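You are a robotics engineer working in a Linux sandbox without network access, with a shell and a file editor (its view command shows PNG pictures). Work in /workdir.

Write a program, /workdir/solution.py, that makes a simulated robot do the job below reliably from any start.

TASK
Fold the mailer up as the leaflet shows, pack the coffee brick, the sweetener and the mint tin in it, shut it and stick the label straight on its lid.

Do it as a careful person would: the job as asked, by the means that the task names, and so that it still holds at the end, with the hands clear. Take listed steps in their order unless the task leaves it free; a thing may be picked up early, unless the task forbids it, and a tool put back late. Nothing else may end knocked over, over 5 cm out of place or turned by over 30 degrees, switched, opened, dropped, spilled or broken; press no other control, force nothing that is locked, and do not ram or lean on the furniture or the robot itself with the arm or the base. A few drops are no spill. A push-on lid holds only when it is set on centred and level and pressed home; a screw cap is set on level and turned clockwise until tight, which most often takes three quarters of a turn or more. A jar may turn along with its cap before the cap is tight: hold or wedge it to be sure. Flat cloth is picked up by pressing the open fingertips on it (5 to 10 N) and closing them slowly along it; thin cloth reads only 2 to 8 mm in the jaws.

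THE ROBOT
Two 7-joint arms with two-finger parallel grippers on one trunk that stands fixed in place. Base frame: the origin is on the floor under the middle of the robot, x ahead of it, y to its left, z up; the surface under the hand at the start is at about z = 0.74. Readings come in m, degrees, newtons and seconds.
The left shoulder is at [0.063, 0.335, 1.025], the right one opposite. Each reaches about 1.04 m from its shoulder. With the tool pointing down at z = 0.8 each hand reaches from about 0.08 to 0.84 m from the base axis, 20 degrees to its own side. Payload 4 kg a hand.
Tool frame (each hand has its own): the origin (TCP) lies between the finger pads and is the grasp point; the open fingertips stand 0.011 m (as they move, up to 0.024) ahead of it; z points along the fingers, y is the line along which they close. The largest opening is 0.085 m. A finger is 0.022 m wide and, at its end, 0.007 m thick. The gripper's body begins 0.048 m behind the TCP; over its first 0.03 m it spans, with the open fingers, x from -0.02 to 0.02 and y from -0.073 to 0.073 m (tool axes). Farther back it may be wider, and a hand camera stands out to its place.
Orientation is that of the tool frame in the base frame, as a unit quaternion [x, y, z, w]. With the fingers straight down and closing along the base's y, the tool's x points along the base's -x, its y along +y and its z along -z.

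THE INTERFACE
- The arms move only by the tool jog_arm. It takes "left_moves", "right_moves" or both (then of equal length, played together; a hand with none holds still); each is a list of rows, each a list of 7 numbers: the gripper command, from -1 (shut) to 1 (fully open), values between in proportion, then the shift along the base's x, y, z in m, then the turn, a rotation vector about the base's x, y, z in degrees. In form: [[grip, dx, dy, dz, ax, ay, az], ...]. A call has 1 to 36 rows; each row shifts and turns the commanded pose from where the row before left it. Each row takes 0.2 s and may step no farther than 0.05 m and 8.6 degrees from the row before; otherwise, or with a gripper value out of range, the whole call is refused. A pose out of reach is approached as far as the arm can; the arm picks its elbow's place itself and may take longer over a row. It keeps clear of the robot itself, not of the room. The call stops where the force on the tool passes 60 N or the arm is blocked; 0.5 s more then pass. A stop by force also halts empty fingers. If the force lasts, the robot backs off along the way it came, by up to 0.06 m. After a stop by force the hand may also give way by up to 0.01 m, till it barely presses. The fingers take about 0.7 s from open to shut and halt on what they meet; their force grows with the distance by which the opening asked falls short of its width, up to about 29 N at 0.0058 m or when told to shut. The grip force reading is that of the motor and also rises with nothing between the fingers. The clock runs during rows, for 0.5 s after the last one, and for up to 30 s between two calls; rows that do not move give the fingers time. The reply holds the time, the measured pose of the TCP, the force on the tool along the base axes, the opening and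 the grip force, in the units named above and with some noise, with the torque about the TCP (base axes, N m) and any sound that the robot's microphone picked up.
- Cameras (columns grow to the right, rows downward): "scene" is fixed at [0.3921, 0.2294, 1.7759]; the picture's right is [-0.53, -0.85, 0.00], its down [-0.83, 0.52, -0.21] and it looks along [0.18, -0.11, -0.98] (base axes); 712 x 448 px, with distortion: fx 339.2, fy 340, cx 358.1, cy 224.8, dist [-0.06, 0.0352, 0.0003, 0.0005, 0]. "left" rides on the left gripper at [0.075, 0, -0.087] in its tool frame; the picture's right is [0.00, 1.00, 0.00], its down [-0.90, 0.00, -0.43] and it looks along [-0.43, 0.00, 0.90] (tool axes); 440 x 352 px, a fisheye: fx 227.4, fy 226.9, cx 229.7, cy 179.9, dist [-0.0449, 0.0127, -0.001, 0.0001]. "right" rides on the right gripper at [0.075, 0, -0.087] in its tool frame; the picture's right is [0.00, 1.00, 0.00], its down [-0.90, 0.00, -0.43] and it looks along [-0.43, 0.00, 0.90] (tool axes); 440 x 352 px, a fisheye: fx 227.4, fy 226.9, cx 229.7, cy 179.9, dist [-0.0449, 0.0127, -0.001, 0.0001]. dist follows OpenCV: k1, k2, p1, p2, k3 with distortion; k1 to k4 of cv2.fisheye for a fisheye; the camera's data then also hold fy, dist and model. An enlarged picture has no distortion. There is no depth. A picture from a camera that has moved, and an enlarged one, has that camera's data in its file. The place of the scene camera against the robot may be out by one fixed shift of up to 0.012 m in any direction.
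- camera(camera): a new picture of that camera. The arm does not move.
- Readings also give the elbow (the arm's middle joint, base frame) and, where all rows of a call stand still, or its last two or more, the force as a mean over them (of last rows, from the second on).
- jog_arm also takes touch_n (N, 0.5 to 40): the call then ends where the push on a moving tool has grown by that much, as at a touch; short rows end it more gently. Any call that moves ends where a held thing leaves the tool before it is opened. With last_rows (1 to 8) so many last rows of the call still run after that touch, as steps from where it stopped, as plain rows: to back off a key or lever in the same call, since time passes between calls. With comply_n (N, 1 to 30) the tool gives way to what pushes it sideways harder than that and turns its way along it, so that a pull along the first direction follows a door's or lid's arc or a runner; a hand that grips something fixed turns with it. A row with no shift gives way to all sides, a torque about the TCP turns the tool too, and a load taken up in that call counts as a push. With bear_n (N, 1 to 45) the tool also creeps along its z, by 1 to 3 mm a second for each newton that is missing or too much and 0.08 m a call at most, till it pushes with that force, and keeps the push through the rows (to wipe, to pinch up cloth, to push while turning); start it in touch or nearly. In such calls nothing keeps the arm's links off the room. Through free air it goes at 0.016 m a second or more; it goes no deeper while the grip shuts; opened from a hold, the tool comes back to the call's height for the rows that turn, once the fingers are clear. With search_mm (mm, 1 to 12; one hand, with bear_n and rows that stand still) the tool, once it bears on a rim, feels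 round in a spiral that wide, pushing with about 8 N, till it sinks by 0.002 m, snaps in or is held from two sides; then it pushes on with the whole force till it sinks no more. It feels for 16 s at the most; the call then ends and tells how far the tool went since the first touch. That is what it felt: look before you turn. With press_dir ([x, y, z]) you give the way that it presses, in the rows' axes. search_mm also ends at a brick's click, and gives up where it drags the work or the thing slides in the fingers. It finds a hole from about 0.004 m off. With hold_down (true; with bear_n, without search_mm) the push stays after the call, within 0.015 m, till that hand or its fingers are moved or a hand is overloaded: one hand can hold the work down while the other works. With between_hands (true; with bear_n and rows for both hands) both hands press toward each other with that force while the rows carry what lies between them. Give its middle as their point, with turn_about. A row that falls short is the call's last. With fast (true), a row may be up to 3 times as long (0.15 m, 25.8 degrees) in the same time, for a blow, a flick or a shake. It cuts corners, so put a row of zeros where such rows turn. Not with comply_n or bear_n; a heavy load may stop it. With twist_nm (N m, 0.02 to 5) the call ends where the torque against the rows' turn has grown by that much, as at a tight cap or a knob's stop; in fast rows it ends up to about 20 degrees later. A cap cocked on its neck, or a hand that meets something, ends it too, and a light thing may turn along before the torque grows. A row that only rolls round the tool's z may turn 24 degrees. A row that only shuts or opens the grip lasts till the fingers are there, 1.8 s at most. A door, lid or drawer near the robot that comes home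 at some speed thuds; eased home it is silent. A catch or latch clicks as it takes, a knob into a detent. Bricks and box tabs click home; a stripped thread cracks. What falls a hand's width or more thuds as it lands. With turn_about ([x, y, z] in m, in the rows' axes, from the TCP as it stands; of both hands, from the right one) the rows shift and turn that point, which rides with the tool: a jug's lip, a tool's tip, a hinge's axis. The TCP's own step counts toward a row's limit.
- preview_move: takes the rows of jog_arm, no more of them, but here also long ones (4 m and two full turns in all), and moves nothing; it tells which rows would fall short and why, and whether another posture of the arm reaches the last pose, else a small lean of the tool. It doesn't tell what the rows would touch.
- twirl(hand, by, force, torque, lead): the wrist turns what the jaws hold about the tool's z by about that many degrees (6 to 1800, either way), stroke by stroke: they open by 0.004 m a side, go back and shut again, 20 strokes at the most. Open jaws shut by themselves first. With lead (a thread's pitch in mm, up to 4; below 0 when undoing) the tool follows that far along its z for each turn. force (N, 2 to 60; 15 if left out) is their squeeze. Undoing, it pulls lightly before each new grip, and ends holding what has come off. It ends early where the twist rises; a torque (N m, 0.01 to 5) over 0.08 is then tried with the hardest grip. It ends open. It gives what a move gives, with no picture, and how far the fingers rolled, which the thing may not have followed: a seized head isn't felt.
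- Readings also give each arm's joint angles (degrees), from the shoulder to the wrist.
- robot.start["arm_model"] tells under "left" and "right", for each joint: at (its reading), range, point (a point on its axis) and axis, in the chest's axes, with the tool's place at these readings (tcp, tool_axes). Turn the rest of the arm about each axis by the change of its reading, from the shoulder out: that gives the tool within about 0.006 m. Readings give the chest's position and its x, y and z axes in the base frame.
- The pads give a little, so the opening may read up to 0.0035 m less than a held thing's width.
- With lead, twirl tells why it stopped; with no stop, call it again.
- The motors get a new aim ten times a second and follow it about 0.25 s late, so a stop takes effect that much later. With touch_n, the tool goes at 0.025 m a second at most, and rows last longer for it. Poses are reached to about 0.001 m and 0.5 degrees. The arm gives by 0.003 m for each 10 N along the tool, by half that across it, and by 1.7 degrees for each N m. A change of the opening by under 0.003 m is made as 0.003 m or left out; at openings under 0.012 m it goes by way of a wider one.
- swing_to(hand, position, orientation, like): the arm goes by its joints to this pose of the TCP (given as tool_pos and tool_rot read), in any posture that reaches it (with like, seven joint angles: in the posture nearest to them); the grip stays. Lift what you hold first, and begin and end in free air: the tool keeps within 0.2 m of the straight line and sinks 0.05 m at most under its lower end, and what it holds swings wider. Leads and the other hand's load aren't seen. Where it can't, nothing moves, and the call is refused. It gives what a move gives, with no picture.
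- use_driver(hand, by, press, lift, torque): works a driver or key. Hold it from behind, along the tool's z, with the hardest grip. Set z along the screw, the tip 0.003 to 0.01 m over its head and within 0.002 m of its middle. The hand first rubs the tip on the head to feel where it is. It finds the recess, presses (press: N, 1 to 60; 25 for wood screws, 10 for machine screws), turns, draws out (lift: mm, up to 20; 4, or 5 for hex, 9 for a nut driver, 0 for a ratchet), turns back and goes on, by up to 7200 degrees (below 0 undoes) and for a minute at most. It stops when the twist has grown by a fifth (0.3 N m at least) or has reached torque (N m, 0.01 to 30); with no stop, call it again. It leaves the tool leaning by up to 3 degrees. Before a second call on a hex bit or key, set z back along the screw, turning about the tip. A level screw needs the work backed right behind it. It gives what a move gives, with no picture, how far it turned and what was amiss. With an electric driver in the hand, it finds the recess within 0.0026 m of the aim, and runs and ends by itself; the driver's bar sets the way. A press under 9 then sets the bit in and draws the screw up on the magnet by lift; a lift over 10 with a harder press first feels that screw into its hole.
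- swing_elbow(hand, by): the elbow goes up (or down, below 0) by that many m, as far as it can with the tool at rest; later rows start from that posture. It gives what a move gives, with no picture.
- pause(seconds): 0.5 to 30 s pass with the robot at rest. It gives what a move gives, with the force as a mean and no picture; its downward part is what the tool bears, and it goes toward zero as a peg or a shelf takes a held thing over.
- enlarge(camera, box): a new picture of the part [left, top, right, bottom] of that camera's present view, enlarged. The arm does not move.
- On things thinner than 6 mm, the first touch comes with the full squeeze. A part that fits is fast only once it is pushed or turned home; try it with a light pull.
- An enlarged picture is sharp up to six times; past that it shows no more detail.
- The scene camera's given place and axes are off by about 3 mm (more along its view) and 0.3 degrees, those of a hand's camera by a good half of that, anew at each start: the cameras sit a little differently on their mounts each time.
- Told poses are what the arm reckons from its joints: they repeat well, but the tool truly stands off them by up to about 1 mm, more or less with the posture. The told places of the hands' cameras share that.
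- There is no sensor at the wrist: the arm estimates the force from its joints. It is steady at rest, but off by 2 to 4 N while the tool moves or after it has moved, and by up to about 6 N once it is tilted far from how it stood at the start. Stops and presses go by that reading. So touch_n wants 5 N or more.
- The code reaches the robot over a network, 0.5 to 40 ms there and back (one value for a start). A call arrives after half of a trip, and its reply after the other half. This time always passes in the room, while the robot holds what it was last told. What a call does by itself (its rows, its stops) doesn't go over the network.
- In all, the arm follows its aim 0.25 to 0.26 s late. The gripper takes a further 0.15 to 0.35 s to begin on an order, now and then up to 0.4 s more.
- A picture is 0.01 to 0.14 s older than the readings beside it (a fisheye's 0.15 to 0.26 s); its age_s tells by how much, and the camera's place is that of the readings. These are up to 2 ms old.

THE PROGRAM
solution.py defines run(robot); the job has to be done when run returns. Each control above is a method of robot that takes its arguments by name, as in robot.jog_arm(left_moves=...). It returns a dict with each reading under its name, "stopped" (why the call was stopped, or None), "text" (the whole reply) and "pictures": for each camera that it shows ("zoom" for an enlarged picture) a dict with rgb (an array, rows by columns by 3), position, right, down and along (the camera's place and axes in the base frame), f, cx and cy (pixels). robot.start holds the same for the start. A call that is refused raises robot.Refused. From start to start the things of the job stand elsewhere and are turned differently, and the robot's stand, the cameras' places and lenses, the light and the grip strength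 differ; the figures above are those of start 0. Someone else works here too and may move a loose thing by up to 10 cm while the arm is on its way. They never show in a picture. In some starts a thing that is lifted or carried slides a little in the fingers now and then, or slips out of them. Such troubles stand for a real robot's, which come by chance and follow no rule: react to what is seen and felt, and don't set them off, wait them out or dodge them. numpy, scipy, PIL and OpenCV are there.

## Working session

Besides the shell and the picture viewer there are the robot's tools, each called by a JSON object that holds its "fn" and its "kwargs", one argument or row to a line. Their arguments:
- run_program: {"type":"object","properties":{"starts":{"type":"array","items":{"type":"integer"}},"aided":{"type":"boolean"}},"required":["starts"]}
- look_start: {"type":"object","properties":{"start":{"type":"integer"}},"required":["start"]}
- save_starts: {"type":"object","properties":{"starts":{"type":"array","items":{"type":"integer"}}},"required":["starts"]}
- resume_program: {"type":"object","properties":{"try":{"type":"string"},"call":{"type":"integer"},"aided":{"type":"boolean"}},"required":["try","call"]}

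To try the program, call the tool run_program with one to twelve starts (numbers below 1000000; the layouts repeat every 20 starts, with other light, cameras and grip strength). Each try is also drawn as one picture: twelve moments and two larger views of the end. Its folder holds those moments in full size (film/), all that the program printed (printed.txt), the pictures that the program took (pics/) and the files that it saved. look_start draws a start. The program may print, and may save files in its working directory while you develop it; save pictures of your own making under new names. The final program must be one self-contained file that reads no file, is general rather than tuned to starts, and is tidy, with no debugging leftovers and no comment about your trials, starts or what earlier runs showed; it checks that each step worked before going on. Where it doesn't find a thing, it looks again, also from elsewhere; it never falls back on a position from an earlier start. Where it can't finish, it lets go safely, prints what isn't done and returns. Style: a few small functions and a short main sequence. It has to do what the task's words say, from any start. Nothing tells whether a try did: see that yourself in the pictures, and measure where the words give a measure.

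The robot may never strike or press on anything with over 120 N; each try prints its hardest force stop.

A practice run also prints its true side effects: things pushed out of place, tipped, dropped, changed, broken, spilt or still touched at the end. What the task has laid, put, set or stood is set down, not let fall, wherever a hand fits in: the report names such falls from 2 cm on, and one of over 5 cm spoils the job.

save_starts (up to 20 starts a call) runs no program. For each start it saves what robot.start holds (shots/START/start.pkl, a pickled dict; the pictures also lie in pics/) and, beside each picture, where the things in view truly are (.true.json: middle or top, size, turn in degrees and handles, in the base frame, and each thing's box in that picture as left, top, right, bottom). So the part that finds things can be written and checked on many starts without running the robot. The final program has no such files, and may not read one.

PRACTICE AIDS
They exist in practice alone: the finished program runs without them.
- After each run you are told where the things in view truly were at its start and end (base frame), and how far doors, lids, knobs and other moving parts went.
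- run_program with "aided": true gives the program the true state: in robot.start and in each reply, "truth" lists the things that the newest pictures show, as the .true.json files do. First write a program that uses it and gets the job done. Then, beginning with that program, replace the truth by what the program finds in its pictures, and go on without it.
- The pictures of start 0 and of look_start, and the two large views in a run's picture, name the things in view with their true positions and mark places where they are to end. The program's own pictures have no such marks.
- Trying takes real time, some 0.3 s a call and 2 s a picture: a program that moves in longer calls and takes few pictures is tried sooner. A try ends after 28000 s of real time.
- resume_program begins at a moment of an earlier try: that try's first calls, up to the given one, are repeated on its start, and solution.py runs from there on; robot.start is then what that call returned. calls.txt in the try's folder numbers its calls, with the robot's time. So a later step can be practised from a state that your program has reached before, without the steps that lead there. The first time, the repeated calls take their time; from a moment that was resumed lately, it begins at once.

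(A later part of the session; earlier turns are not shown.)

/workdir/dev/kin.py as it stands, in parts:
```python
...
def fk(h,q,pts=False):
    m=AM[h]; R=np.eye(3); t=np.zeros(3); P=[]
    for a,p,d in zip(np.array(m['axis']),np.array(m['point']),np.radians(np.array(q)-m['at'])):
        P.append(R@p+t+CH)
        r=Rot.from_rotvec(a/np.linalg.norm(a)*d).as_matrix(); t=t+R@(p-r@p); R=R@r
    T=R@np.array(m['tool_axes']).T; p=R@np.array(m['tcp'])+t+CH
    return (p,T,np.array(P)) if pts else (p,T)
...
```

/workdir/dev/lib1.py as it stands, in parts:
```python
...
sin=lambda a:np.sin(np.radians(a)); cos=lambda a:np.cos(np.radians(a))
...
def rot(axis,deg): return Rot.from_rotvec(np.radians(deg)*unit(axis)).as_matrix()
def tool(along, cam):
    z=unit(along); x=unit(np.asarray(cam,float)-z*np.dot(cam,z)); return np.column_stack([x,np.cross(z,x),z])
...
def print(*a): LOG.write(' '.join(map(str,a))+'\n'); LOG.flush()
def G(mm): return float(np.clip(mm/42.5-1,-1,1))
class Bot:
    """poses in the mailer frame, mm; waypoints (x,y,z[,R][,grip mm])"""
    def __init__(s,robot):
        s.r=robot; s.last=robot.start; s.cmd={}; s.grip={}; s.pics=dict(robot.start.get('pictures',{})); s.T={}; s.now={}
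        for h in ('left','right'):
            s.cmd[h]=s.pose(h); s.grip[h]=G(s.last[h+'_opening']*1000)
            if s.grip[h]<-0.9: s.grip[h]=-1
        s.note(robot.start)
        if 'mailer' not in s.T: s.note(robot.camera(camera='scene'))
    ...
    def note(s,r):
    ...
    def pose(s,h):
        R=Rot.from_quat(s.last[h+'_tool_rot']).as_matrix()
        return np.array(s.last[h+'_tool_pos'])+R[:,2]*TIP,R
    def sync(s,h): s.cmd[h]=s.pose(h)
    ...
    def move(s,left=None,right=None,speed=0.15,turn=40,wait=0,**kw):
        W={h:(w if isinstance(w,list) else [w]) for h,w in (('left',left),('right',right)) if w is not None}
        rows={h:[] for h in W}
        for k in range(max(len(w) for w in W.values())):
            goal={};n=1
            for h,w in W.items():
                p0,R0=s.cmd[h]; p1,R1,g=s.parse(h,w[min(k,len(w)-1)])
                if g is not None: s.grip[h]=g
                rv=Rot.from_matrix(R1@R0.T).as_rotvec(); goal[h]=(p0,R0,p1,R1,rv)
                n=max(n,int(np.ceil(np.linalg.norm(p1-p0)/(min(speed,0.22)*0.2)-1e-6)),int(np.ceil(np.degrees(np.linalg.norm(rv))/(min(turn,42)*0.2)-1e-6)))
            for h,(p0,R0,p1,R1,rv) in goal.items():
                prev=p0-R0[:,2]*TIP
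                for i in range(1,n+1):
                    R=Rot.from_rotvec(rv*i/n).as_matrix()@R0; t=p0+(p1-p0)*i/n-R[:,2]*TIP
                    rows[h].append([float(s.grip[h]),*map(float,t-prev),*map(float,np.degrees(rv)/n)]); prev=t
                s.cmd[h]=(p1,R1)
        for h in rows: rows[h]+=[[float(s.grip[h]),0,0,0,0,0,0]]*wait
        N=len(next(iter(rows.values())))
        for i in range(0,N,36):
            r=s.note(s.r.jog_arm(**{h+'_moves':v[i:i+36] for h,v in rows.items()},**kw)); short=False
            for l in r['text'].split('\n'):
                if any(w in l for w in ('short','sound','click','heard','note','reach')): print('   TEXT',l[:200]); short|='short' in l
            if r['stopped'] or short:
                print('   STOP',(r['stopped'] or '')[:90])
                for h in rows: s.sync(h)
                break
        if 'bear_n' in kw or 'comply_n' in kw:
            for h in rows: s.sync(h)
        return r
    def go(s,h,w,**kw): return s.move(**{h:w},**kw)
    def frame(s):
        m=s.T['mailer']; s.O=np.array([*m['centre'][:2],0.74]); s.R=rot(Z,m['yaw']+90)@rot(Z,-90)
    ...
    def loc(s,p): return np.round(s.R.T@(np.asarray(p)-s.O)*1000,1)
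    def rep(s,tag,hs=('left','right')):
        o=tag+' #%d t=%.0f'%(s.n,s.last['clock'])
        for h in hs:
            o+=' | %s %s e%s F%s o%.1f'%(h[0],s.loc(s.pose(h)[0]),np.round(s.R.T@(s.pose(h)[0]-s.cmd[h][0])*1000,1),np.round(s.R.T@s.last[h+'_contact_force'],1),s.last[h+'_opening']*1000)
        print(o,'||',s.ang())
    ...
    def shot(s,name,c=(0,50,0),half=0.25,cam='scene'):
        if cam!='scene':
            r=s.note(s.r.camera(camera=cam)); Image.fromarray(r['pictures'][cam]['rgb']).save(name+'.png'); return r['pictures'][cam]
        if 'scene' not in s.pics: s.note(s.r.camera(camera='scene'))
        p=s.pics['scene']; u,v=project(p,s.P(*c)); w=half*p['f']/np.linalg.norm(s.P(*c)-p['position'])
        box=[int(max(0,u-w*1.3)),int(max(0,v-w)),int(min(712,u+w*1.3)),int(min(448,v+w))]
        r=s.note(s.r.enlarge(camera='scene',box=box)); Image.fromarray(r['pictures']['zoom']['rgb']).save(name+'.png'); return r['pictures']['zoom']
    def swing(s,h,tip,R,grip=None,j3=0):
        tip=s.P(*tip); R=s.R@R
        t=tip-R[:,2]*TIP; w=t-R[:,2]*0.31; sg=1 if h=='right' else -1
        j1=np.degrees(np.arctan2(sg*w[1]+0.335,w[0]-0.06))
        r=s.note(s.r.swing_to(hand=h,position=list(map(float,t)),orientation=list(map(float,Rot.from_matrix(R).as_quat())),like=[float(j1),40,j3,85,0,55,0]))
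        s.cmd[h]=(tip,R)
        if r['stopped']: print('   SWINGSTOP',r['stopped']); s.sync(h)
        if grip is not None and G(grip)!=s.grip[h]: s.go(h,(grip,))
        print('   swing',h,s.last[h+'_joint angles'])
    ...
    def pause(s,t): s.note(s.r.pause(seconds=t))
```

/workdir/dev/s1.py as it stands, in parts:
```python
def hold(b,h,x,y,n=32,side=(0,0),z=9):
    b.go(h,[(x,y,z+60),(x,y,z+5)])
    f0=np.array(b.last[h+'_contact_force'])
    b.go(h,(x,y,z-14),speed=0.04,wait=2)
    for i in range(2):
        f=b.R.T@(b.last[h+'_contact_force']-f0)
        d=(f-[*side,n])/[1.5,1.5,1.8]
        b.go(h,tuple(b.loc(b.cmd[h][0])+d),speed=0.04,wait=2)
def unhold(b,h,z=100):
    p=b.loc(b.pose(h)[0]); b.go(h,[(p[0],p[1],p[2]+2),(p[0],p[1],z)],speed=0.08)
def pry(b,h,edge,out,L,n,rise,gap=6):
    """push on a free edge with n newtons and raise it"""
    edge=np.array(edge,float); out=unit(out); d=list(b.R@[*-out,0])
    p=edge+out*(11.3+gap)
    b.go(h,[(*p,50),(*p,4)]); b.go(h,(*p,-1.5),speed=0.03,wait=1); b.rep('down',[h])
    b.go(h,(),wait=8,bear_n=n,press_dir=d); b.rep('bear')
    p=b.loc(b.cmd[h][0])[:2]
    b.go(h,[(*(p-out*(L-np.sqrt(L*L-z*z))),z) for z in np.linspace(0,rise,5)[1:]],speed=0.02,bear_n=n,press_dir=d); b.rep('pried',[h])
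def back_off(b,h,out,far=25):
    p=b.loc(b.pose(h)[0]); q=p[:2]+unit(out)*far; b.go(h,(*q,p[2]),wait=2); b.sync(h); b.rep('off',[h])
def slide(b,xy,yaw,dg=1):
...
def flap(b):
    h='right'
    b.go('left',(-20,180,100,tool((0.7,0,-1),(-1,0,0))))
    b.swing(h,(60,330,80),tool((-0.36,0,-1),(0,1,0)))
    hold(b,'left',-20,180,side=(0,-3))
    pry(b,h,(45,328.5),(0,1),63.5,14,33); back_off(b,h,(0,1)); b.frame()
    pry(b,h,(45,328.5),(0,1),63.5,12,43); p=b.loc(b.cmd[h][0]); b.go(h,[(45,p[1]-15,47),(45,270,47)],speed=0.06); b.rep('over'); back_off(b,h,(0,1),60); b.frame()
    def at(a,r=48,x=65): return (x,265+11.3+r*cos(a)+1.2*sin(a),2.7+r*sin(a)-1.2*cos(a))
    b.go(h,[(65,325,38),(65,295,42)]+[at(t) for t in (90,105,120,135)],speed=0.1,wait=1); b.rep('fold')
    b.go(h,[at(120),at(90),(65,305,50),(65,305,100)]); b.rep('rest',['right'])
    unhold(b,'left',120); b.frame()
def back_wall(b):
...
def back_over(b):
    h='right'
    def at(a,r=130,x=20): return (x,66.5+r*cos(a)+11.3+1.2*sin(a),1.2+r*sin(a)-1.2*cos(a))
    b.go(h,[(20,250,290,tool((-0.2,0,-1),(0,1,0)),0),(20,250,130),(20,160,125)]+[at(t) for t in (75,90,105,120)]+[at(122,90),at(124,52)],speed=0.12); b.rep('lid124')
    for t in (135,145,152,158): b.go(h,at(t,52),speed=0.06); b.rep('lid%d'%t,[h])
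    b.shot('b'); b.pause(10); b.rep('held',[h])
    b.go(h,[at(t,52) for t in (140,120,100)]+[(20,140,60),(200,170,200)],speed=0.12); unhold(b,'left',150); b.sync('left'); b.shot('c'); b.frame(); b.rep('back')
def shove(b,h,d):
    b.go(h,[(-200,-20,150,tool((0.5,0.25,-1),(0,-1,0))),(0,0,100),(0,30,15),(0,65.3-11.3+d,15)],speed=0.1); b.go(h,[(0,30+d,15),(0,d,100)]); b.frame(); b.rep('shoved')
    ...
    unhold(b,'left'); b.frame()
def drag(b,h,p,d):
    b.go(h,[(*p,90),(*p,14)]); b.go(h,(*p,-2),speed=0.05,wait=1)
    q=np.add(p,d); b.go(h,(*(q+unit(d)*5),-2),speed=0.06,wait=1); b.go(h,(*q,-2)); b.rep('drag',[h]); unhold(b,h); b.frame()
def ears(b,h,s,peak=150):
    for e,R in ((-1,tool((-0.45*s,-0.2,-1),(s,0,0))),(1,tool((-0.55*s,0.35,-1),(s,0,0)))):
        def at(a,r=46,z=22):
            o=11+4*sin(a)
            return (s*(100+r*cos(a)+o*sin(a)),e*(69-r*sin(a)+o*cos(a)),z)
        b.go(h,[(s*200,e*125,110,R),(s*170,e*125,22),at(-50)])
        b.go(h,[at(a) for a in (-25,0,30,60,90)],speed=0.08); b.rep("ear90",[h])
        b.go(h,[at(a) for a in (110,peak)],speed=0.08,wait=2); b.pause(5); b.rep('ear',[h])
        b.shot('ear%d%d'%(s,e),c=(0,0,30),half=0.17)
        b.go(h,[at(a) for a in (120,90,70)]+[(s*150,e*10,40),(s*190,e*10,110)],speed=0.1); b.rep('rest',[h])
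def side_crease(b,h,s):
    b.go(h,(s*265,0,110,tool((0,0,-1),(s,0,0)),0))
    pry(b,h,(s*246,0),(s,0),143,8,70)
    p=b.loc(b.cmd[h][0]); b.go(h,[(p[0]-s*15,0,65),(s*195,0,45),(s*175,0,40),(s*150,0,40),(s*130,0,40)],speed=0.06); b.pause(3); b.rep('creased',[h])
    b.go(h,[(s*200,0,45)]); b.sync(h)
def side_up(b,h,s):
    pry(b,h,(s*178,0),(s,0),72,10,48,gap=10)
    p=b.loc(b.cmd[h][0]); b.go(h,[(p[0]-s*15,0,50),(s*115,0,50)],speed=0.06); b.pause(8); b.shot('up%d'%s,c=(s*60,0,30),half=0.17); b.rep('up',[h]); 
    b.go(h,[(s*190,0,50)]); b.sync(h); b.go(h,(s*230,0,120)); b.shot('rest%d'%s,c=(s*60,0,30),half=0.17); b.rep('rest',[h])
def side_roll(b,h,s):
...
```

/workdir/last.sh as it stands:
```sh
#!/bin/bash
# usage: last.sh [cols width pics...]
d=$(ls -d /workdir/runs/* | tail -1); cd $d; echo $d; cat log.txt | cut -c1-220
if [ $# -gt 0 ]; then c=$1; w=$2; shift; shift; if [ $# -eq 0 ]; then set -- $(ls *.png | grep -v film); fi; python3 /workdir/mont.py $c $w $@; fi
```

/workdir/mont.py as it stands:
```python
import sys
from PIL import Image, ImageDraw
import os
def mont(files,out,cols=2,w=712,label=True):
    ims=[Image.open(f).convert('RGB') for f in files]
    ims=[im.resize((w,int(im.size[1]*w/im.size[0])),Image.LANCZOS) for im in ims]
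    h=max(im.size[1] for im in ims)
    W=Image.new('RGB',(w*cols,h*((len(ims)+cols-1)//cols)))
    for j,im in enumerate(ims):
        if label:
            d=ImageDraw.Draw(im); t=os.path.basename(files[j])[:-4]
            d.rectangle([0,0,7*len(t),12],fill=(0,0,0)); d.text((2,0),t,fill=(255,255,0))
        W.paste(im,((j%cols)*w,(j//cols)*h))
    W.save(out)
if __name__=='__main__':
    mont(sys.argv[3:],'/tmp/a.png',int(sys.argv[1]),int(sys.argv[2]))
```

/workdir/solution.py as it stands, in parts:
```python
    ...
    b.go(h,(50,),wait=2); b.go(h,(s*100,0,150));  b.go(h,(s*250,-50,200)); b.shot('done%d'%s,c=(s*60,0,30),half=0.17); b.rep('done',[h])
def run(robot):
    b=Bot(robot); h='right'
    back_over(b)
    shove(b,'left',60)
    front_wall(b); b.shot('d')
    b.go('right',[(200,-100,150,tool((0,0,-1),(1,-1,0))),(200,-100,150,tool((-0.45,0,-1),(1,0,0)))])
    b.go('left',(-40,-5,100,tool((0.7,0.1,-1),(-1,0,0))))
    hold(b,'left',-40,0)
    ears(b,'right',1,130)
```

{"fn": "resume_program", "kwargs": {
  "try": "030_start2",
  "call": 43,
  "aided": true
}}

```text
start 2: the program ran to its end; ended at 230 s after 53 calls; force stops 2, the hardest at 74 N; side effects: parcel is still touched; picture: runs/031_start2/film.png
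truly, at the start (base frame, m): mailer middle [0.445, -0.063, 0.741], turned -80.0 degrees; coffee brick middle [0.381, 0.233, 0.751], turned -73.0 degrees; mailer inside top [0.449, -0.063, 0.743], turned -80.0 degrees; sweetener middle [0.478, 0.256, 0.75], turned 18.0 degrees; mint tin middle [0.58, 0.189, 0.75], turned -108.0 degrees; label middle [0.611, -0.319, 0.815], turned -100.0 degrees; mailer right outer wall middle [0.469, -0.199, 0.741], turned to 0.0 degrees (shut 90.0, open 0.0); mailer right wall top middle [0.476, -0.236, 0.741], turned to 0.0 degrees (shut 90.0, open 0.0); mailer right back ear middle [0.566, -0.174, 0.741], turned to 0.0 degrees (shut 90.0, open 0.0); mailer right inner wall middle [0.483, -0.273, 0.741], turned to 0.0 degrees (shut 90.0, open 0.0); mailer right front ear middle [0.37, -0.209, 0.741], turned to -0.0 degrees (shut 90.0, open 0.0); label feeder middle [0.646, -0.325, 0.777], turned -100.0 degrees; mailer left back ear middle [0.52, 0.082, 0.741], turned to 0.0 degrees (shut 90.0, open 0.0); mailer left inner wall middle [0.407, 0.146, 0.741], turned to 0.0 degrees (shut 90.0, open 0.0); mailer back wall middle [0.544, -0.045, 0.741], turned to -0.0 degrees (shut 90.0, open 0.0); mailer left lid wing middle [0.622, 0.089, 0.741], turned to 0.0 degrees (shut 90.0, open 0.0)
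truly, at the end (base frame, m): mailer middle [0.459, -0.078, 0.741], turned -93.0 degrees; coffee brick middle [0.381, 0.233, 0.751], turned -73.0 degrees; mailer inside top [0.463, -0.078, 0.743], turned -93.0 degrees; sweetener middle [0.478, 0.256, 0.75], turned 18.0 degrees; mint tin middle [0.58, 0.189, 0.75], turned -108.0 degrees; label middle [0.613, -0.316, 0.815], turned -108.0 degrees; mailer back wall middle [0.532, -0.082, 0.776], turned to 78.9 degrees (shut 90.0, open 0.0); mailer left outer wall middle [0.465, 0.06, 0.742], turned to 0.0 degrees (shut 90.0, open 0.0); mailer left back ear middle [0.55, 0.045, 0.772], turned to -24.2 degrees (shut 90.0, open 0.0); mailer front wall middle [0.358, -0.073, 0.742], turned to 0.1 degrees (shut 90.0, open 0.0); mailer right lid wing middle [0.545, -0.201, 0.874], turned to 0.1 degrees (shut 90.0, open 0.0); mailer left wall top middle [0.467, 0.097, 0.742], turned to -0.4 degrees (shut 90.0, open 0.0); mailer right inner wall middle [0.448, -0.291, 0.742], turned to -0.0 degrees (shut 90.0, open 0.0); mailer right wall top middle [0.45, -0.254, 0.742], turned to 0.0 degrees (shut 90.0, open 0.0); mailer left front ear middle [0.365, 0.057, 0.742], turned to 0.1 degrees (shut 90.0, open 0.0); mailer right outer wall middle [0.452, -0.216, 0.742], turned to 0.0 degrees (shut 90.0, open 0.0)
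truly, parts that move: mailer right outer wall turns from 90 (shut) to 0 (open) degrees: 0 at the start, 0 to 0.1 on the way, 0 at the end; mailer right wall top turns from 90 (shut) to 0 (open) degrees: 0 at the start, 0 to 0 on the way, 0 at the end; mailer right back ear turns from 90 (shut) to 0 (open) degrees: 0 at the start, -57.3 to 0.2 on the way, -24.2 at the end; mailer right inner wall turns from 90 (shut) to 0 (open) degrees: 0 at the start, 0 to 0 on the way, -0 at the end; mailer right front ear turns from 90 (shut) to 0 (open) degrees: -0 at the start, -0 to 0.1 on the way, 0.1 at the end; mailer left back ear turns from 90 (shut) to 0 (open) degrees: 0 at the start, -57.3 to 0.1 on the way, -24.2 at the end; mailer left inner wall turns from 90 (shut) to 0 (open) degrees: 0 at the start, 0 to 4.2 on the way, 0.4 at the end; mailer back wall turns from 90 (shut) to 0 (open) degrees: -0 at the start, -0.1 to 156 on the way, 78.9 at the end
```

```bash
cd /workdir; ./last.sh 2 600
```

```text
/workdir/runs/031_start2
lid124 #1 t=110 | l [-200.6   21.     8.3] e[-0.1  0.5 -0. ] F[ 0.7  3.3 31. ] o0.0 | r [20.2 50.5 45.4] e[0.2 0.8 0.4] F[0.2 1.6 3.5] o0.0 || [-0.2  5. ] -91.0 0 bw=130
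lid135 #2 t=111 | r [20.4 45.7 41.1] e[0.4 3.8 2.2] F[0.8 4.5 4.2] o0.0 || [-0.2  5. ] -91.0 0 bw=136
lid145 #3 t=111 | r [20.2 42.3 38.7] e[0.2 6.4 6.7] F[ 1.8  6.7 11.2] o0.0 || [-0.1  4. ] -91.0 0 bw=139 lbe=-4 rbe=-4
lid152 #4 t=112 | r [20.2 40.8 36.9] e[ 0.2  8.3 10.2] F[ 2.4  6.5 16.1] o0.0 || [-0.1  4. ] -91.0 0 bw=142 lbe=-9 rbe=-9
lid158 #5 t=113 | r [20.2 39.  34.5] e[ 0.2  8.9 12.7] F[ 4.1  7.4 23.6] o0.0 || [-0.1  4. ] -91.0 0 bw=145 lbe=-15 rbe=-15
held #8 t=124 | r [20.3 33.5 25.7] e[0.3 3.5 3.9] F[2.4 4.7 9.3] o0.0 || [-0.1  4. ] -91.0 0 bw=156 lbe=-57 rbe=-57
back #11 t=130 | l [-201.6   17.   134.2] e[0. 0. 0.] F[-0.1  1.1  0.6] o0.0 | r [203.9 164.4 199.8] e[-0.1  0.9 -0.2] F[ 1.2 -0.9  2. ] o0.0 || [0. 0.] -91.0 0 lbe=-27 rbe=-27
shoved #13 t=139 | l [  1.8   2.9 100.4] e[-0.  -0.2  0.4] F[0.3 2.3 0.8] o0.0 | r [202.  114.5 199.7] e[-0.1  0.8 -0.3] F[ 0.5  0.1 -0.4] o0.0 || [0. 0.] -93.0 0 bw=79 lbe=-24 rbe=-24 tf=22
   TEXT right hand out of reach, approached as far as the arm can: row 24 (row 24: the arm would meet the other arm; short by 0.01 m and 6.0 degrees)
   STOP 
   TEXT right hand out of reach, approached as far as the arm can: row 1 (row 1: the arm would meet the other arm; short by 0.016 m and 0.0 degrees)
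   STOP 
   TEXT right hand out of reach, approached as far as the arm can: row 1 (row 1: the arm would meet the other arm; short by 0.005 m and 0.0 degrees)
   STOP 
down #20 t=152 | r [  33.9 -151.4   81.5] e[0. 0. 0.] F[ 0.7 -0.4  0.8] o0.0 || [0. 0.] -93.0 0 bw=79 lbe=-24 rbe=-24
bear #21 t=154 | l [-9.4 25.6  5.4] e[ 4.4  7.7 20.9] F[-0.5  4.5 32.3] o0.0 | r [  33.5 -104.1   81.6] e[0. 0. 0.] F[ 0.1 -1.4  0.4] o0.0 || [0. 0.] -93.0 0 bw=79 lbe=-24 rbe=-24
   TEXT right hand out of reach, approached as far as the arm can: row 7 (row 7: the arm would meet the robot's body; short by 0.001 m and 0.0 degrees)
   STOP 
pried #22 t=156 | r [ 33.3 -69.5  55.5] e[0. 0. 0.] F[-0.  -1.   0.1] o0.0 || [0. 0.] -93.0 0 bw=79 lbe=-24
   TEXT right hand out of reach, approached as far as the arm can: row 1 (row 1: the arm would meet the other arm; short by 0.016 m and 0.0 degrees)
   STOP 
off #23 t=157 | r [ 33.7 -79.5  55.8] e[0. 0. 0.] F[0.7 0.1 0.8] o0.0 || [0. 0.] -93.0 0 bw=79 lbe=-24
   TEXT right hand out of reach, approached as far as the arm can: row 1 (row 1: the arm would meet the other arm; short by 0.025 m and 0.0 degrees)
   STOP 
   TEXT right hand out of reach, approached as far as the arm can: row 1 (row 1: the arm would meet the other arm; short by 0.006 m and 0.0 degrees)
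   STOP 
down #25 t=158 | r [ 33.8 -79.5  55.7] e[0. 0. 0.] F[0.6 0.  0.8] o0.0 || [0. 0.] -93.0 0 bw=79 lbe=-24
bear #26 t=161 | l [-9.4 25.6  5.4] e[ 4.4  7.7 20.9] F[-0.6  4.5 32.4] o0.0 | r [ 34.1 -39.3  56.2] e[0. 0. 0.] F[-0.2 -0.4  1. ] o0.0 || [0. 0.] -93.0 0 bw=79 lbe=-24
   STOP stopped in row 10 (left hand): the arm was blocked (hand on the other arm); the commanded 
pried #27 t=163 | r [31.7 -8.  28.2] e[0. 0. 0.] F[ 0.4 -1.5  0.9] o0.0 || [0. 0.] -93.0 0 bw=79 lbe=-24 rbe=-24
   TEXT right hand out of reach, approached as far as the arm can: row 10 (row 10: the arm would meet the other arm; short by 0.01 m and 0.0 degrees)
   STOP 
over #28 t=166 | l [-9.1 26.1  6.5] e[ 4.6  8.2 22. ] F[-0.5  3.6  4.8] o0.0 | r [ 25.2 -61.8  49.8] e[0. 0. 0.] F[-0.4  1.   0.6] o0.0 || [ 1.1 -0.9] -93.0 0 bw=79 lbe=-24
   TEXT right hand out of reach, approached as far as the arm can: row 1 (row 1: the arm would meet the other arm; short by 0.023 m and 0.0 degrees)
   STOP 
off #29 t=166 | r [ 25.1 -61.8  49.8] e[0. 0. 0.] F[-0.4  1.   0.6] o0.0 || [ 1.1 -0.9] -93.0 0 bw=79 lbe=-24
fold #30 t=170 | l [-10.2  26.9   6.4] e[ 4.6  8.1 21.9] F[-0.4  3.5  4.9] o0.0 | r [ 70.3 -34.1  27.7] e[ 0.3 -0.7 -0.5] F[ 0.4  0.  -0.4] o0.0 || [0. 0.] -93.0 0 bw=79 lbe=-24 rbe=-24
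fold #32 t=181 | l [-10.1  26.9   6.4] e[ 4.7  8.1 21.9] F[-0.4  3.5  4.9] o0.0 | r [ 70.  -30.3  21.9] e[-0.  -0.3  0.1] F[-0.   0.3  0.1] o0.0 || [0. 0.] -93.0 0 bw=79 lbe=-24 rbe=-24
rest #33 t=183 | r [  70.1 -131.1   99.8] e[ 0.1 -1.1 -0.2] F[-0.2 -0.1  0.6] o0.0 || [0. 0.] -93.0 0 bw=79 lbe=-24 rbe=-24
ear90 #43 t=203 | r [114.5 -23.7  22.1] e[-0.5 -0.7  0.1] F[0.1 0.4 1.5] o0.0 || [0.9 1.1] -93.0 0 bw=79 lbe=-24 rbe=-24
ear #45 t=210 | r [ 81.7 -25.5  21.5] e[ 0.5 -0.8 -0.5] F[-0.1  0.4  1.2] o0.0 || [0.9 1.1] -93.0 0 bw=79 lbe=-24 rbe=-24
rest #47 t=214 | r [189.3 -11.1 109.1] e[-0.7 -1.1 -0.9] F[-0.4  0.3  0.8] o0.0 || [0.9 1.1] -93.0 0 bw=79 lbe=-24
   STOP stopped in row 10 (right hand): the force on the tool passed its limit at 69 N (the readin
   STOP stopped in row 5 (right hand): the force on the tool passed its limit at 74 N (the reading
ear90 #49 t=218 | r [187.9 120.8  73.9] e[0. 0. 0.] F[-0.3 -0.9  0.4] o0.0 || [0.8 3. ] -93.0 0 bw=79 lbe=-24 rbe=-24
ear #51 t=227 | r [81.8 25.4 21.9] e[ 0.6  0.7 -0.1] F[ 1.7 -1.3  1.2] o0.0 || [0.8 3. ] -93.0 0 bw=79 lbe=-24 rbe=-24
rest #53 t=230 | r [190.7  11.  110.4] e[0.7 1.  0.4] F[ 0.3 -0.2  1.5] o0.0 || [0.8 3. ] -93.0 0 bw=79 lbe=-24
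```

View /tmp/a.png

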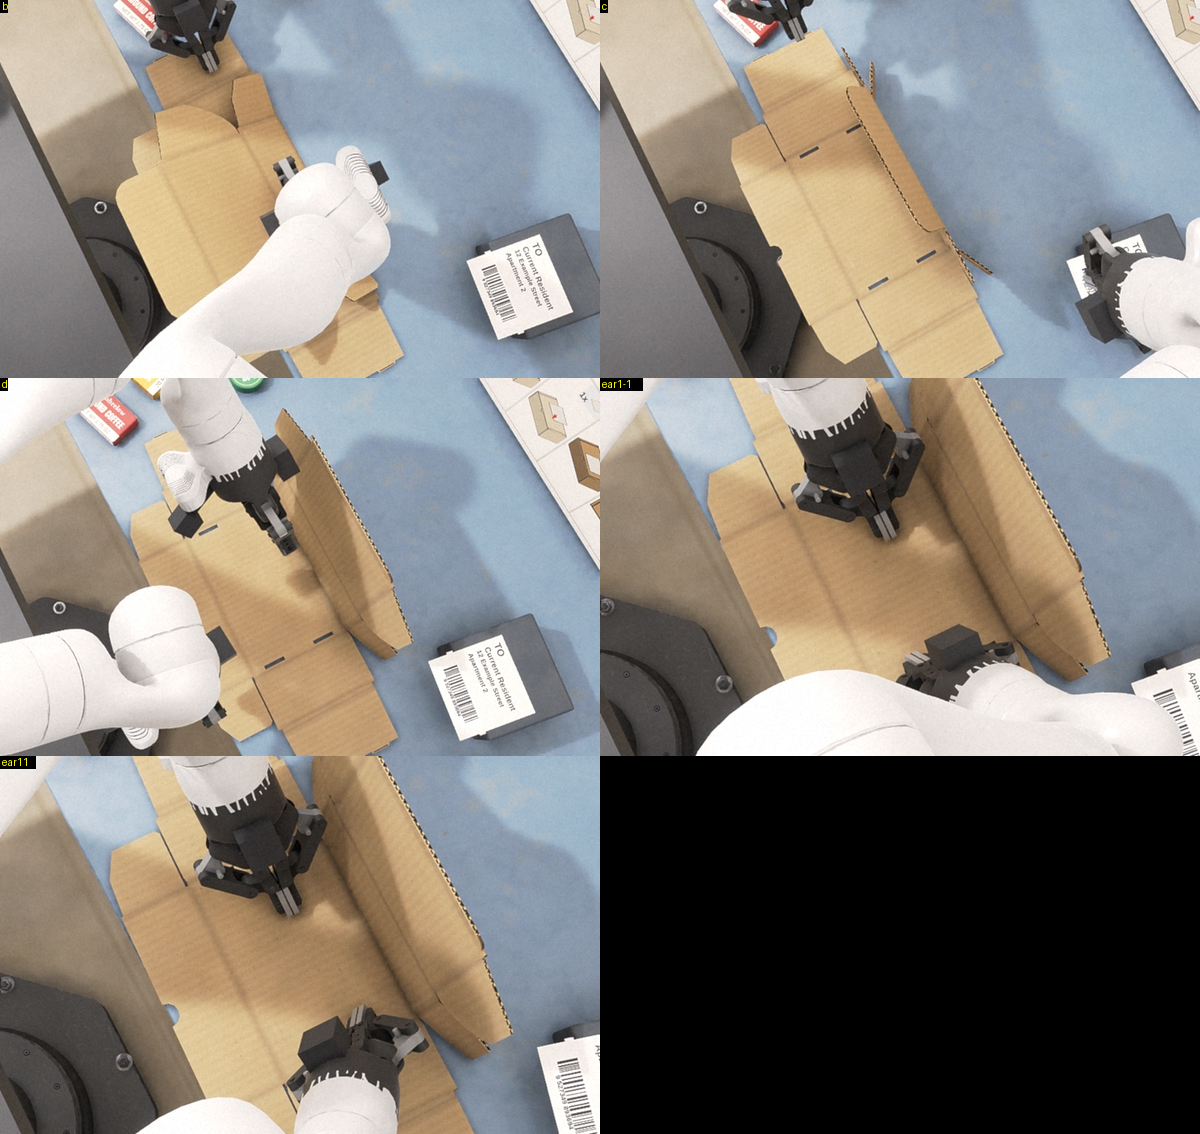

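```bash
cd /workdir; python3 - <<'EOF'
import sys; sys.path.insert(0,'dev')
from kin import *
for h in ('left','right'):
    print(h,np.array(AM[h]['range']).tolist())
    for q in ([0,40,0,85,0,55,0],[30,40,0,85,0,55,0],[0,40,0,85,0,55,30],[0,40,-20,85,0,55,0]):
        p,T,P=fk(h,q,True); print(q,np.round(p,3),'cam',np.round(T[:,0],2),'along',np.round(T[:,2],2),'elbow',np.round(P[3],2))
print(AM['left'].keys())
EOF
```

```text
left [[-175.0, 175.0], [-126.0, 126.0], [-175.0, 175.0], [2.0, 145.0], [-175.0, 175.0], [-117.0, 117.0], [-175.0, 175.0]]
[0, 40, 0, 85, 0, 55, 0] [0.588 0.329 0.858] cam [ 1. -0.  0.] along [ 0. -0. -1.] elbow [0.33 0.34 1.35]
[30, 40, 0, 85, 0, 55, 0] [0.517 0.065 0.858] cam [ 0.87 -0.5   0.  ] along [ 0. -0. -1.] elbow [0.3  0.2  1.35]
[0, 40, 0, 85, 0, 55, 30] [0.588 0.329 0.858] cam [ 0.87 -0.5   0.  ] along [ 0. -0. -1.] elbow [0.33 0.34 1.35]
[0, 40, -20, 85, 0, 55, 0] [0.561 0.154 0.88 ] cam [ 0.96 -0.26  0.03] along [-0.03 -0.22 -0.98] elbow [0.33 0.34 1.35]
right [[-175.0, 175.0], [-126.0, 126.0], [-175.0, 175.0], [2.0, 145.0], [-175.0, 175.0], [-117.0, 117.0], [-175.0, 175.0]]
[0, 40, 0, 85, 0, 55, 0] [ 0.588 -0.329  0.858] cam [1. 0. 0.] along [ 0. -0. -1.] elbow [ 0.33 -0.34  1.35]
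[30, 40, 0, 85, 0, 55, 0] [ 0.517 -0.065  0.858] cam [0.87 0.5  0.  ] along [ 0.  0. -1.] elbow [ 0.3  -0.2   1.35]
[0, 40, 0, 85, 0, 55, 30] [ 0.588 -0.329  0.858] cam [0.87 0.5  0.  ] along [ 0. -0. -1.] elbow [ 0.33 -0.34  1.35]
[0, 40, -20, 85, 0, 55, 0] [ 0.561 -0.154  0.88 ] cam [0.96 0.26 0.03] along [-0.03  0.22 -0.98] elbow [ 0.33 -0.34  1.35]
dict_keys(['at', 'range', 'point', 'axis', 'slides', 'tcp', 'tool_axes'])
```

```bash
cd /workdir; python3 - <<'EOF'
s=open('dev/lib1.py').read()
s=s.replace("""        r=s.note(s.r.swing_to(hand=h,position=list(map(float,t)),orientation=list(map(float,Rot.from_matrix(R).as_quat())),like=[float(j1),40,j3,85,0,55,0]))""",
"""        c=R[:,0]-R[2,0]/(R[2,2]-1)*(R[:,2]-Z); j7=(sg*np.degrees(np.arctan2(c[1],c[0]))-j1+180)%360-180
        r=s.note(s.r.swing_to(hand=h,position=list(map(float,t)),orientation=list(map(float,Rot.from_matrix(R).as_quat())),like=[float(j1),40,j3,85,0,55,float(j7)]))""")
s=s.replace("""                for h in rows: s.sync(h)
                break
""","""                for h in rows: s.sync(h)
                if 'held thing' not in (r['stopped'] or '') and 'touch_n' not in kw: s.rep('HALT'); s.shot('halt'); raise Halt
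                if 'held thing' in (r['stopped'] or ''): return s.move(**{h:w[-1] for h,w in W.items()},speed=speed,turn=turn,wait=wait,**kw)
                break
""").replace("class Bot:","class Halt(Exception): pass\nclass Bot:")
s=s.replace("o+=' | %s %s e%s F%s o%.1f'%(h[0],s.loc(s.pose(h)[0]),np.round(s.R.T@(s.pose(h)[0]-s.cmd[h][0])*1000,1),np.round(s.R.T@s.last[h+'_contact_force'],1),s.last[h+'_opening']*1000)",
"f=lambda v:','.join('%.0f'%e for e in v); o+=' | %s %s e %s F %s o%.1f'%(h[0],f(s.loc(s.pose(h)[0])),f(s.R.T@(s.pose(h)[0]-s.cmd[h][0])*1000),f(s.R.T@s.last[h+'_contact_force']),s.last[h+'_opening']*1000)")
s+='''def run(robot):
    try: main(Bot(robot))
    except Halt: pass
'''
open('dev/lib1.py','w').write(s)
s=open('dev/s1.py').read()
s=s.replace("; b.rep('down',[h])","").replace("; b.rep('bear')","").replace("; b.rep('off',[h])","")
a=s.index('def shove'); b=s.index('def drag')
s=s[:a]+'''def carry(b,h,xy,yaw=-90):
    s=1 if h=='right' else -1; R=tool((0,0,-1),(s,0,0))
    b.go(h,[(s*45,-70,150,R,60),(s*45,-70,35)]); b.go(h,(0,),wait=3); b.rep('wall',[h])
    a=yaw-np.degrees(np.arctan2(b.R[1,0],b.R[0,0])); d=b.loc([*xy,0.74])
    b.go(h,(*(d+rot(Z,a)@(s*45,-68,35)),rot(Z,a)@R),speed=0.08,wait=1); b.O=np.array([*xy,0.74]); b.R=rot(Z,yaw)
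    b.go(h,(60,),wait=2); b.go(h,(s*45,-70,120)); b.shot('carried'); b.rep('carried',[h]); b.frame()
def front_wall(b):
    b.go('left',(-20,40,100,tool((0.7,-0.1,-1),(-1,0,0))))
    b.swing('right',(25,-152,80),tool((0,0,-1),(0,-1,0)))
    hold(b,'left',0,45,side=(0,3))
    pry(b,'right',(25,-135),(0,-1),68.5,14,35); back_off(b,'right',(0,-1)); b.frame()
    pry(b,'right',(25,-135),(0,-1),68.5,12,46); p=b.loc(b.cmd['right'][0]); b.go('right',[(25,p[1]+15,50),(25,-72,50)],speed=0.06); back_off(b,'right',(0,-1),70); b.frame()
    def at(a,r=52,x=70): return (x,-66.5-11.3-r*cos(a)-1.2*sin(a),1.2+r*sin(a)-1.2*cos(a))
    b.go('right',[(70,-140,38),(70,-100,45)]+[at(t) for t in (90,105,120,135,150)],speed=0.1,wait=1)
    b.go('right',at(156),speed=0.05); b.pause(10); b.rep('fold')
    b.go('right',[at(140),at(120),at(90),(70,-110,50),(70,-130,120)]); b.rep('rest',['right'])
    unhold(b,'left',130); b.frame()
'''+s[b:]
s=s.replace("b.go('left',(-20,180,100,tool((0.7,0,-1),(-1,0,0))))","b.go('left',(-20,180,130,tool((0.7,0,-1),(-1,0,0))))").replace("b.swing(h,(60,330,80),","b.swing(h,(60,330,130),")
s=s.replace("b.shot('c'); b.frame(); b.rep('back')","b.shot('c'); b.frame(); b.rep('back'); b.shot('l',cam='left'); b.rep('back')")
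open('dev/s1.py','w').write(s)
EOF
cat > dev/e4.py <<'EOF'
def main(b):
    slide(b,(0.40,-0.07),-90)
    front_wall(b)
    flap(b)
    back_wall(b)
    back_over(b)
    b.go('right',(250,-60,200,tool((-0.45,0,-1),(1,0,0))))
    carry(b,'left',(0.44,-0.05))
    b.go('left',(-40,-5,120,tool((0.7,0.1,-1),(-1,0,0)),0))
    hold(b,'left',-40,0)
    ears(b,'right',1,130)
EOF
cat dev/lib1.py dev/s1.py dev/e4.py > solution.py
```

```text
(no output)
```

{"fn": "run_program", "kwargs": {
  "starts": [2],
  "aided": true
}}

```text
start 2: the program ran to its end; ended at 242 s after 100 calls; force stops 0; side effects: parcel is still touched; picture: runs/032_start2/film.png
truly, at the start (base frame, m): mailer middle [0.445, -0.063, 0.741], turned -80.0 degrees; coffee brick middle [0.381, 0.233, 0.751], turned -73.0 degrees; mailer inside top [0.449, -0.063, 0.743], turned -80.0 degrees; sweetener middle [0.478, 0.256, 0.75], turned 18.0 degrees; mint tin middle [0.58, 0.189, 0.75], turned -108.0 degrees; label middle [0.611, -0.319, 0.815], turned -100.0 degrees; mailer right outer wall middle [0.469, -0.199, 0.741], turned to 0.0 degrees (shut 90.0, open 0.0); mailer right wall top middle [0.476, -0.236, 0.741], turned to 0.0 degrees (shut 90.0, open 0.0); mailer right back ear middle [0.566, -0.174, 0.741], turned to 0.0 degrees (shut 90.0, open 0.0); mailer right inner wall middle [0.483, -0.273, 0.741], turned to 0.0 degrees (shut 90.0, open 0.0); mailer right front ear middle [0.37, -0.209, 0.741], turned to -0.0 degrees (shut 90.0, open 0.0); label feeder middle [0.646, -0.325, 0.777], turned -100.0 degrees; mailer left back ear middle [0.52, 0.082, 0.741], turned to 0.0 degrees (shut 90.0, open 0.0); mailer left inner wall middle [0.407, 0.146, 0.741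], turned to 0.0 degrees (shut 90.0, open 0.0); mailer back wall middle [0.544, -0.045, 0.741], turned to -0.0 degrees (shut 90.0, open 0.0); mailer left lid wing middle [0.622, 0.089, 0.741], turned to 0.0 degrees (shut 90.0, open 0.0)
truly, at the end (base frame, m): mailer middle [0.448, -0.043, 0.741], turned -84.0 degrees; coffee brick middle [0.38, 0.244, 0.751], turned -76.0 degrees; mailer inside top [0.452, -0.042, 0.743], turned -84.0 degrees; sweetener middle [0.478, 0.256, 0.75], turned 18.0 degrees; mint tin middle [0.58, 0.189, 0.75], turned -108.0 degrees; label middle [0.611, -0.319, 0.815], turned -100.0 degrees; mailer front wall middle [0.378, -0.05, 0.776], turned to 83.5 degrees (shut 90.0, open 0.0); mailer back wall middle [0.515, -0.035, 0.776], turned to 87.8 degrees (shut 90.0, open 0.0); mailer left outer wall middle [0.433, 0.095, 0.742], turned to 0.2 degrees (shut 90.0, open 0.0); mailer left back ear middle [0.51, 0.093, 0.774], turned to -17.2 degrees (shut 90.0, open 0.0); mailer left front ear middle [0.351, 0.075, 0.773], turned to -26.4 degrees (shut 90.0, open 0.0); mailer left wall top middle [0.429, 0.132, 0.742], turned to -0.6 degrees (shut 90.0, open 0.0); mailer right inner wall middle [0.471, -0.255, 0.742], turned to -0.0 degrees (shut 90.0, open 0.0); mailer right lid wing middle [0.531, -0.152, 0.876], turned to 1.2 degrees (shut 90.0, open 0.0); mailer right wall top middle [0.467, -0.218, 0.742], turned to -0.0 degrees (shut 90.0, open 0.0); mailer right front ear middle [0.418, -0.154, 0.778], turned to 74.5 degrees (shut 90.0, open 0.0)
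truly, parts that move: mailer right outer wall turns from 90 (shut) to 0 (open) degrees: 0 at the start, 0 to 0.2 on the way, 0 at the end; mailer right wall top turns from 90 (shut) to 0 (open) degrees: 0 at the start, 0 to 0 on the way, -0 at the end; mailer right back ear turns from 90 (shut) to 0 (open) degrees: 0 at the start, -39.4 to 110.9 on the way, 110.9 at the end; mailer right inner wall turns from 90 (shut) to 0 (open) degrees: 0 at the start, 0 to 0 on the way, -0 at the end; mailer right front ear turns from 90 (shut) to 0 (open) degrees: -0 at the start, -50.8 to 128 on the way, 74.5 at the end; mailer left back ear turns from 90 (shut) to 0 (open) degrees: 0 at the start, -39.4 to 0.1 on the way, -17.2 at the end; mailer left inner wall turns from 90 (shut) to 0 (open) degrees: 0 at the start, 0 to 5.1 on the way, 0.6 at the end; mailer back wall turns from 90 (shut) to 0 (open) degrees: -0 at the start, -0.1 to 151 on the way, 87.8 at the end
```

```bash
cd /workdir; ./last.sh 3 400
```

```text
/workdir/runs/032_start2
   swing left [50.3, 21.7, 13.9, 119.3, -8.2, 39.9, -131.2]
   swing right [10.2, 37.4, -2.0, 89.0, 1.5, 53.5, -92.8]
caged #6 t=33 | l -173,-74,0 e -2,-2,1 F -3,-4,4 o0.0 | r 174,73,1 e 3,2,2 F 3,4,2 o0.0 || [ 0.8 -1.2] -80.0 0 
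slid #7 t=35 | l -184,-86,0 e -2,0,1 F -3,1,4 o0.0 | r 183,-3,1 e 4,2,1 F 6,3,2 o0.0 || [  0.2 -44.7] -90.0 0 
free #8 t=37 | l -182,-84,101 e -0,-1,1 F 0,-0,0 o0.0 | r 183,84,101 e 0,0,1 F -0,-1,-1 o0.0 || [0. 0.] -90.0 0 
[0.4, -0.07, 0.742] -90.0
   swing right [20.5, 24.7, -39.6, 128.4, 27.6, 35.4, 99.4]
pried #18 t=62 | r 27,-135,35 e 0,0,0 F 2,-11,1 o0.0 || [1. 1.] -90.0 0 fw=32
pried #23 t=71 | r 25,-116,45 e 0,0,0 F -0,-3,-2 o0.0 || [0. 0.] -90.0 0 fw=56
fold #28 t=89 | l -1,45,9 e 4,7,19 F 1,6,34 o0.0 | r 70,-32,26 e 0,-1,3 F -0,-5,9 o0.0 || [0. 0.] -90.0 0 fw=153 lfe=-51 rfe=-51
rest #29 t=91 | r 70,-130,120 e 0,-0,0 F 1,-0,-1 o0.0 || [0. 0.] -90.0 0 fw=91 lfe=-26 rfe=-26
   swing right [10.1, 60.6, 10.2, 38.3, -29.0, 81.0, -0.5]
pried #40 t=114 | r 48,329,34 e 0,0,0 F 2,12,3 o0.0 || [-3. -2.] -91.0 0 tf=29
pried #45 t=124 | r 45,319,42 e 0,0,0 F -1,7,2 o0.0 || [0. 0.] -91.0 0 tf=50
over #46 t=125 | l -19,181,9 e 5,2,22 F -1,-4,33 o0.0 | r 46,268,44 e 1,-2,-3 F 1,5,-1 o0.0 || [0. 0.] -91.0 0 tf=104
fold #48 t=129 | l -19,181,9 e 5,2,22 F -1,-4,33 o0.0 | r 65,245,39 e -0,2,2 F 1,5,2 o0.0 || [0. 0.] -91.0 0 tf=133
rest #49 t=130 | r 64,305,100 e -1,0,-0 F 0,-1,0 o0.0 || [0. 0.] -91.0 0 tf=67
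pinch #59 t=147 | l -199,20,8 e 2,3,15 F 2,2,33 o0.0 | r 29,264,34 e -1,1,-1 F -2,0,0 o3.2 || [1. 2.] -91.0 0 lfe=-26 lid=2 tf=97
arc #60 t=153 | r 30,-52,200 e -0,1,-2 F -0,4,-2 o3.2 || [0. 0.] -91.0 0 fw=90 lfe=-26 liw=5 low=-8 lwt=3 lid=6 tf=-10
let go #65 t=163 | l -199,20,8 e 2,3,15 F 2,1,35 o0.0 | r 30,95,294 e 0,0,0 F -1,0,0 o85.2 || [1. 0.] -91.0 0 bw=59 lfe=-26 tf=18
lid124 #66 t=171 | l -199,20,8 e 2,3,15 F 2,1,33 o0.0 | r 20,51,45 e -0,1,-0 F 1,1,3 o0.0 || [1. 0.] -91.0 0 bw=124 fw=90
lid135 #67 t=172 | r 20,44,39 e -0,2,-0 F -1,3,2 o0.0 || [1. 0.] -91.0 0 bw=134 fw=90
lid145 #68 t=172 | r 20,42,36 e -0,6,4 F 1,6,10 o0.0 || [1. 0.] -91.0 0 bw=138 fw=90 lbe=-3 rbe=-3
lid152 #69 t=173 | r 20,40,35 e -0,8,8 F 0,7,16 o0.0 || [1. 0.] -91.0 0 bw=141 fw=90 lbe=-7 rbe=-7
lid158 #70 t=174 | r 20,39,33 e -0,9,11 F 2,6,23 o0.0 || [1. 0.] -91.0 0 bw=143 fw=90 lbe=-12 rbe=-12
held #72 t=185 | r 20,35,27 e -0,5,5 F 1,4,13 o0.0 || [1. 0.] -91.0 0 bw=151 fw=90 lbe=-39 rbe=-39
back #75 t=191 | l -201,21,150 e 0,0,0 F 2,2,0 o0.0 | r 199,172,200 e -1,1,-0 F -1,0,1 o0.0 || [0. 0.] -91.0 0 lbe=-17 lfe=-26 rbe=-17
back #76 t=191 | l -201,21,150 e 0,0,0 F 2,2,0 o0.0 | r 199,172,200 e -1,1,-0 F -1,0,1 o0.0 || [0. 0.] -91.0 0 lbe=-17 lfe=-26 rbe=-17
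wall #79 t=200 | l -45,-70,36 e 0,1,1 F 1,0,-1 o2.8 || [-0.9 -3. ] -91.0 0 bw=88 fw=90 lbe=-17 lfe=-26 rfe=-26
carried #83 t=204 | l -45,-70,121 e 0,0,1 F 1,-1,0 o59.6 || [-0. -1.] -90.0 0 bw=85 fw=90 lbe=-17 lfe=-26 rfe=-26 tf=21
ear90 #90 t=216 | r 114,-22,22 e -1,1,-0 F 1,0,1 o0.0 || [-2.  1.] -90.0 0 bw=85 fw=87 lbe=-17 lfe=-26 rbe=-17 rfe=84
ear #92 t=224 | r 81,-24,21 e -1,1,-1 F 1,1,2 o0.0 || [-2.  1.] -90.0 0 bw=85 fw=86 lbe=-17 lfe=-26 rbe=-17 rfe=128
rest #94 t=227 | r 189,-9,109 e -1,1,-1 F 0,0,1 o0.0 || [-2.  1.] -90.0 0 bw=85 fw=86 lbe=-17 lfe=-26 rfe=74
ear90 #96 t=232 | r 114,23,22 e -0,0,-0 F 3,-0,3 o0.0 || [-8.  9.] -84.0 0 bw=92 fw=85 lbe=-17 lfe=-26 rbe=78 rfe=75
ear #98 t=239 | r 80,25,22 e -1,1,-0 F 2,-1,2 o0.0 || [-7.  9.] -84.0 0 bw=89 fw=84 lbe=-17 lfe=-26 rbe=111 rfe=105
rest #100 t=242 | r 190,11,110 e -0,1,-0 F 0,0,1 o0.0 || [-7.  9.] -84.0 0 bw=88 fw=84 lbe=-17 lfe=-26 rfe=74
```

View /tmp/a.png

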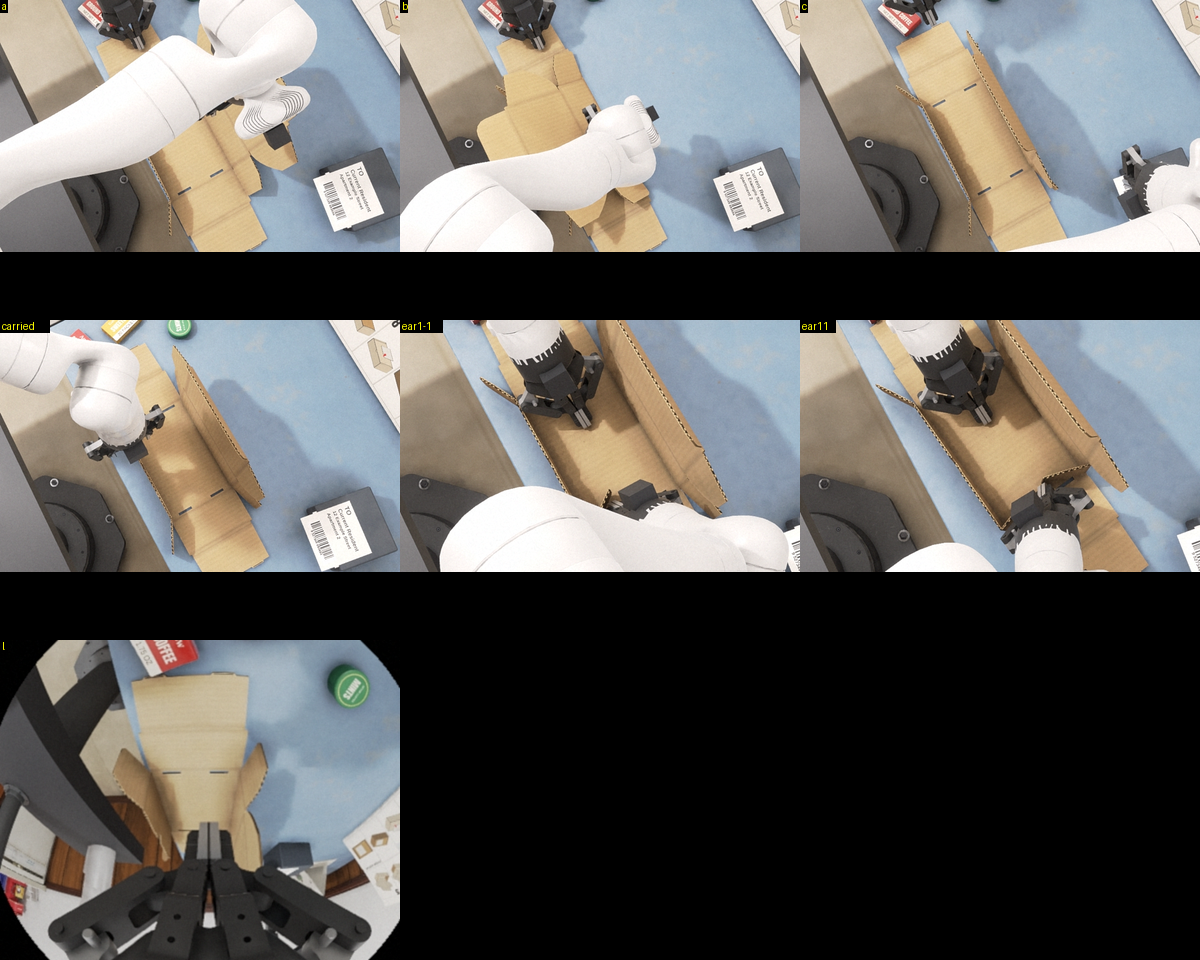

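```bash
cd /workdir; python3 - <<'EOF'
s=open('dev/s1.py').read()
s=s.replace("b.go(h,[(s*200,e*125,110,R),(s*170,e*125,22),at(-50)])","b.go(h,[(s*200,e*30,110,R),(s*190,e*135,110),(s*143,e*135,22),(s*143,e*100,22)])").replace("for a in (-25,0,30,60,90)]","for a in (0,30,60,90)]")
open('dev/s1.py','w').write(s)
EOF
cat > dev/e4.py <<'EOF'
def main(b):
    side_crease(b,'right',1)
    side_up(b,'right',1)
    side_roll(b,'right',1)
EOF
cat dev/lib1.py dev/s1.py dev/e4.py > solution.py
```

```text
(no output)
```

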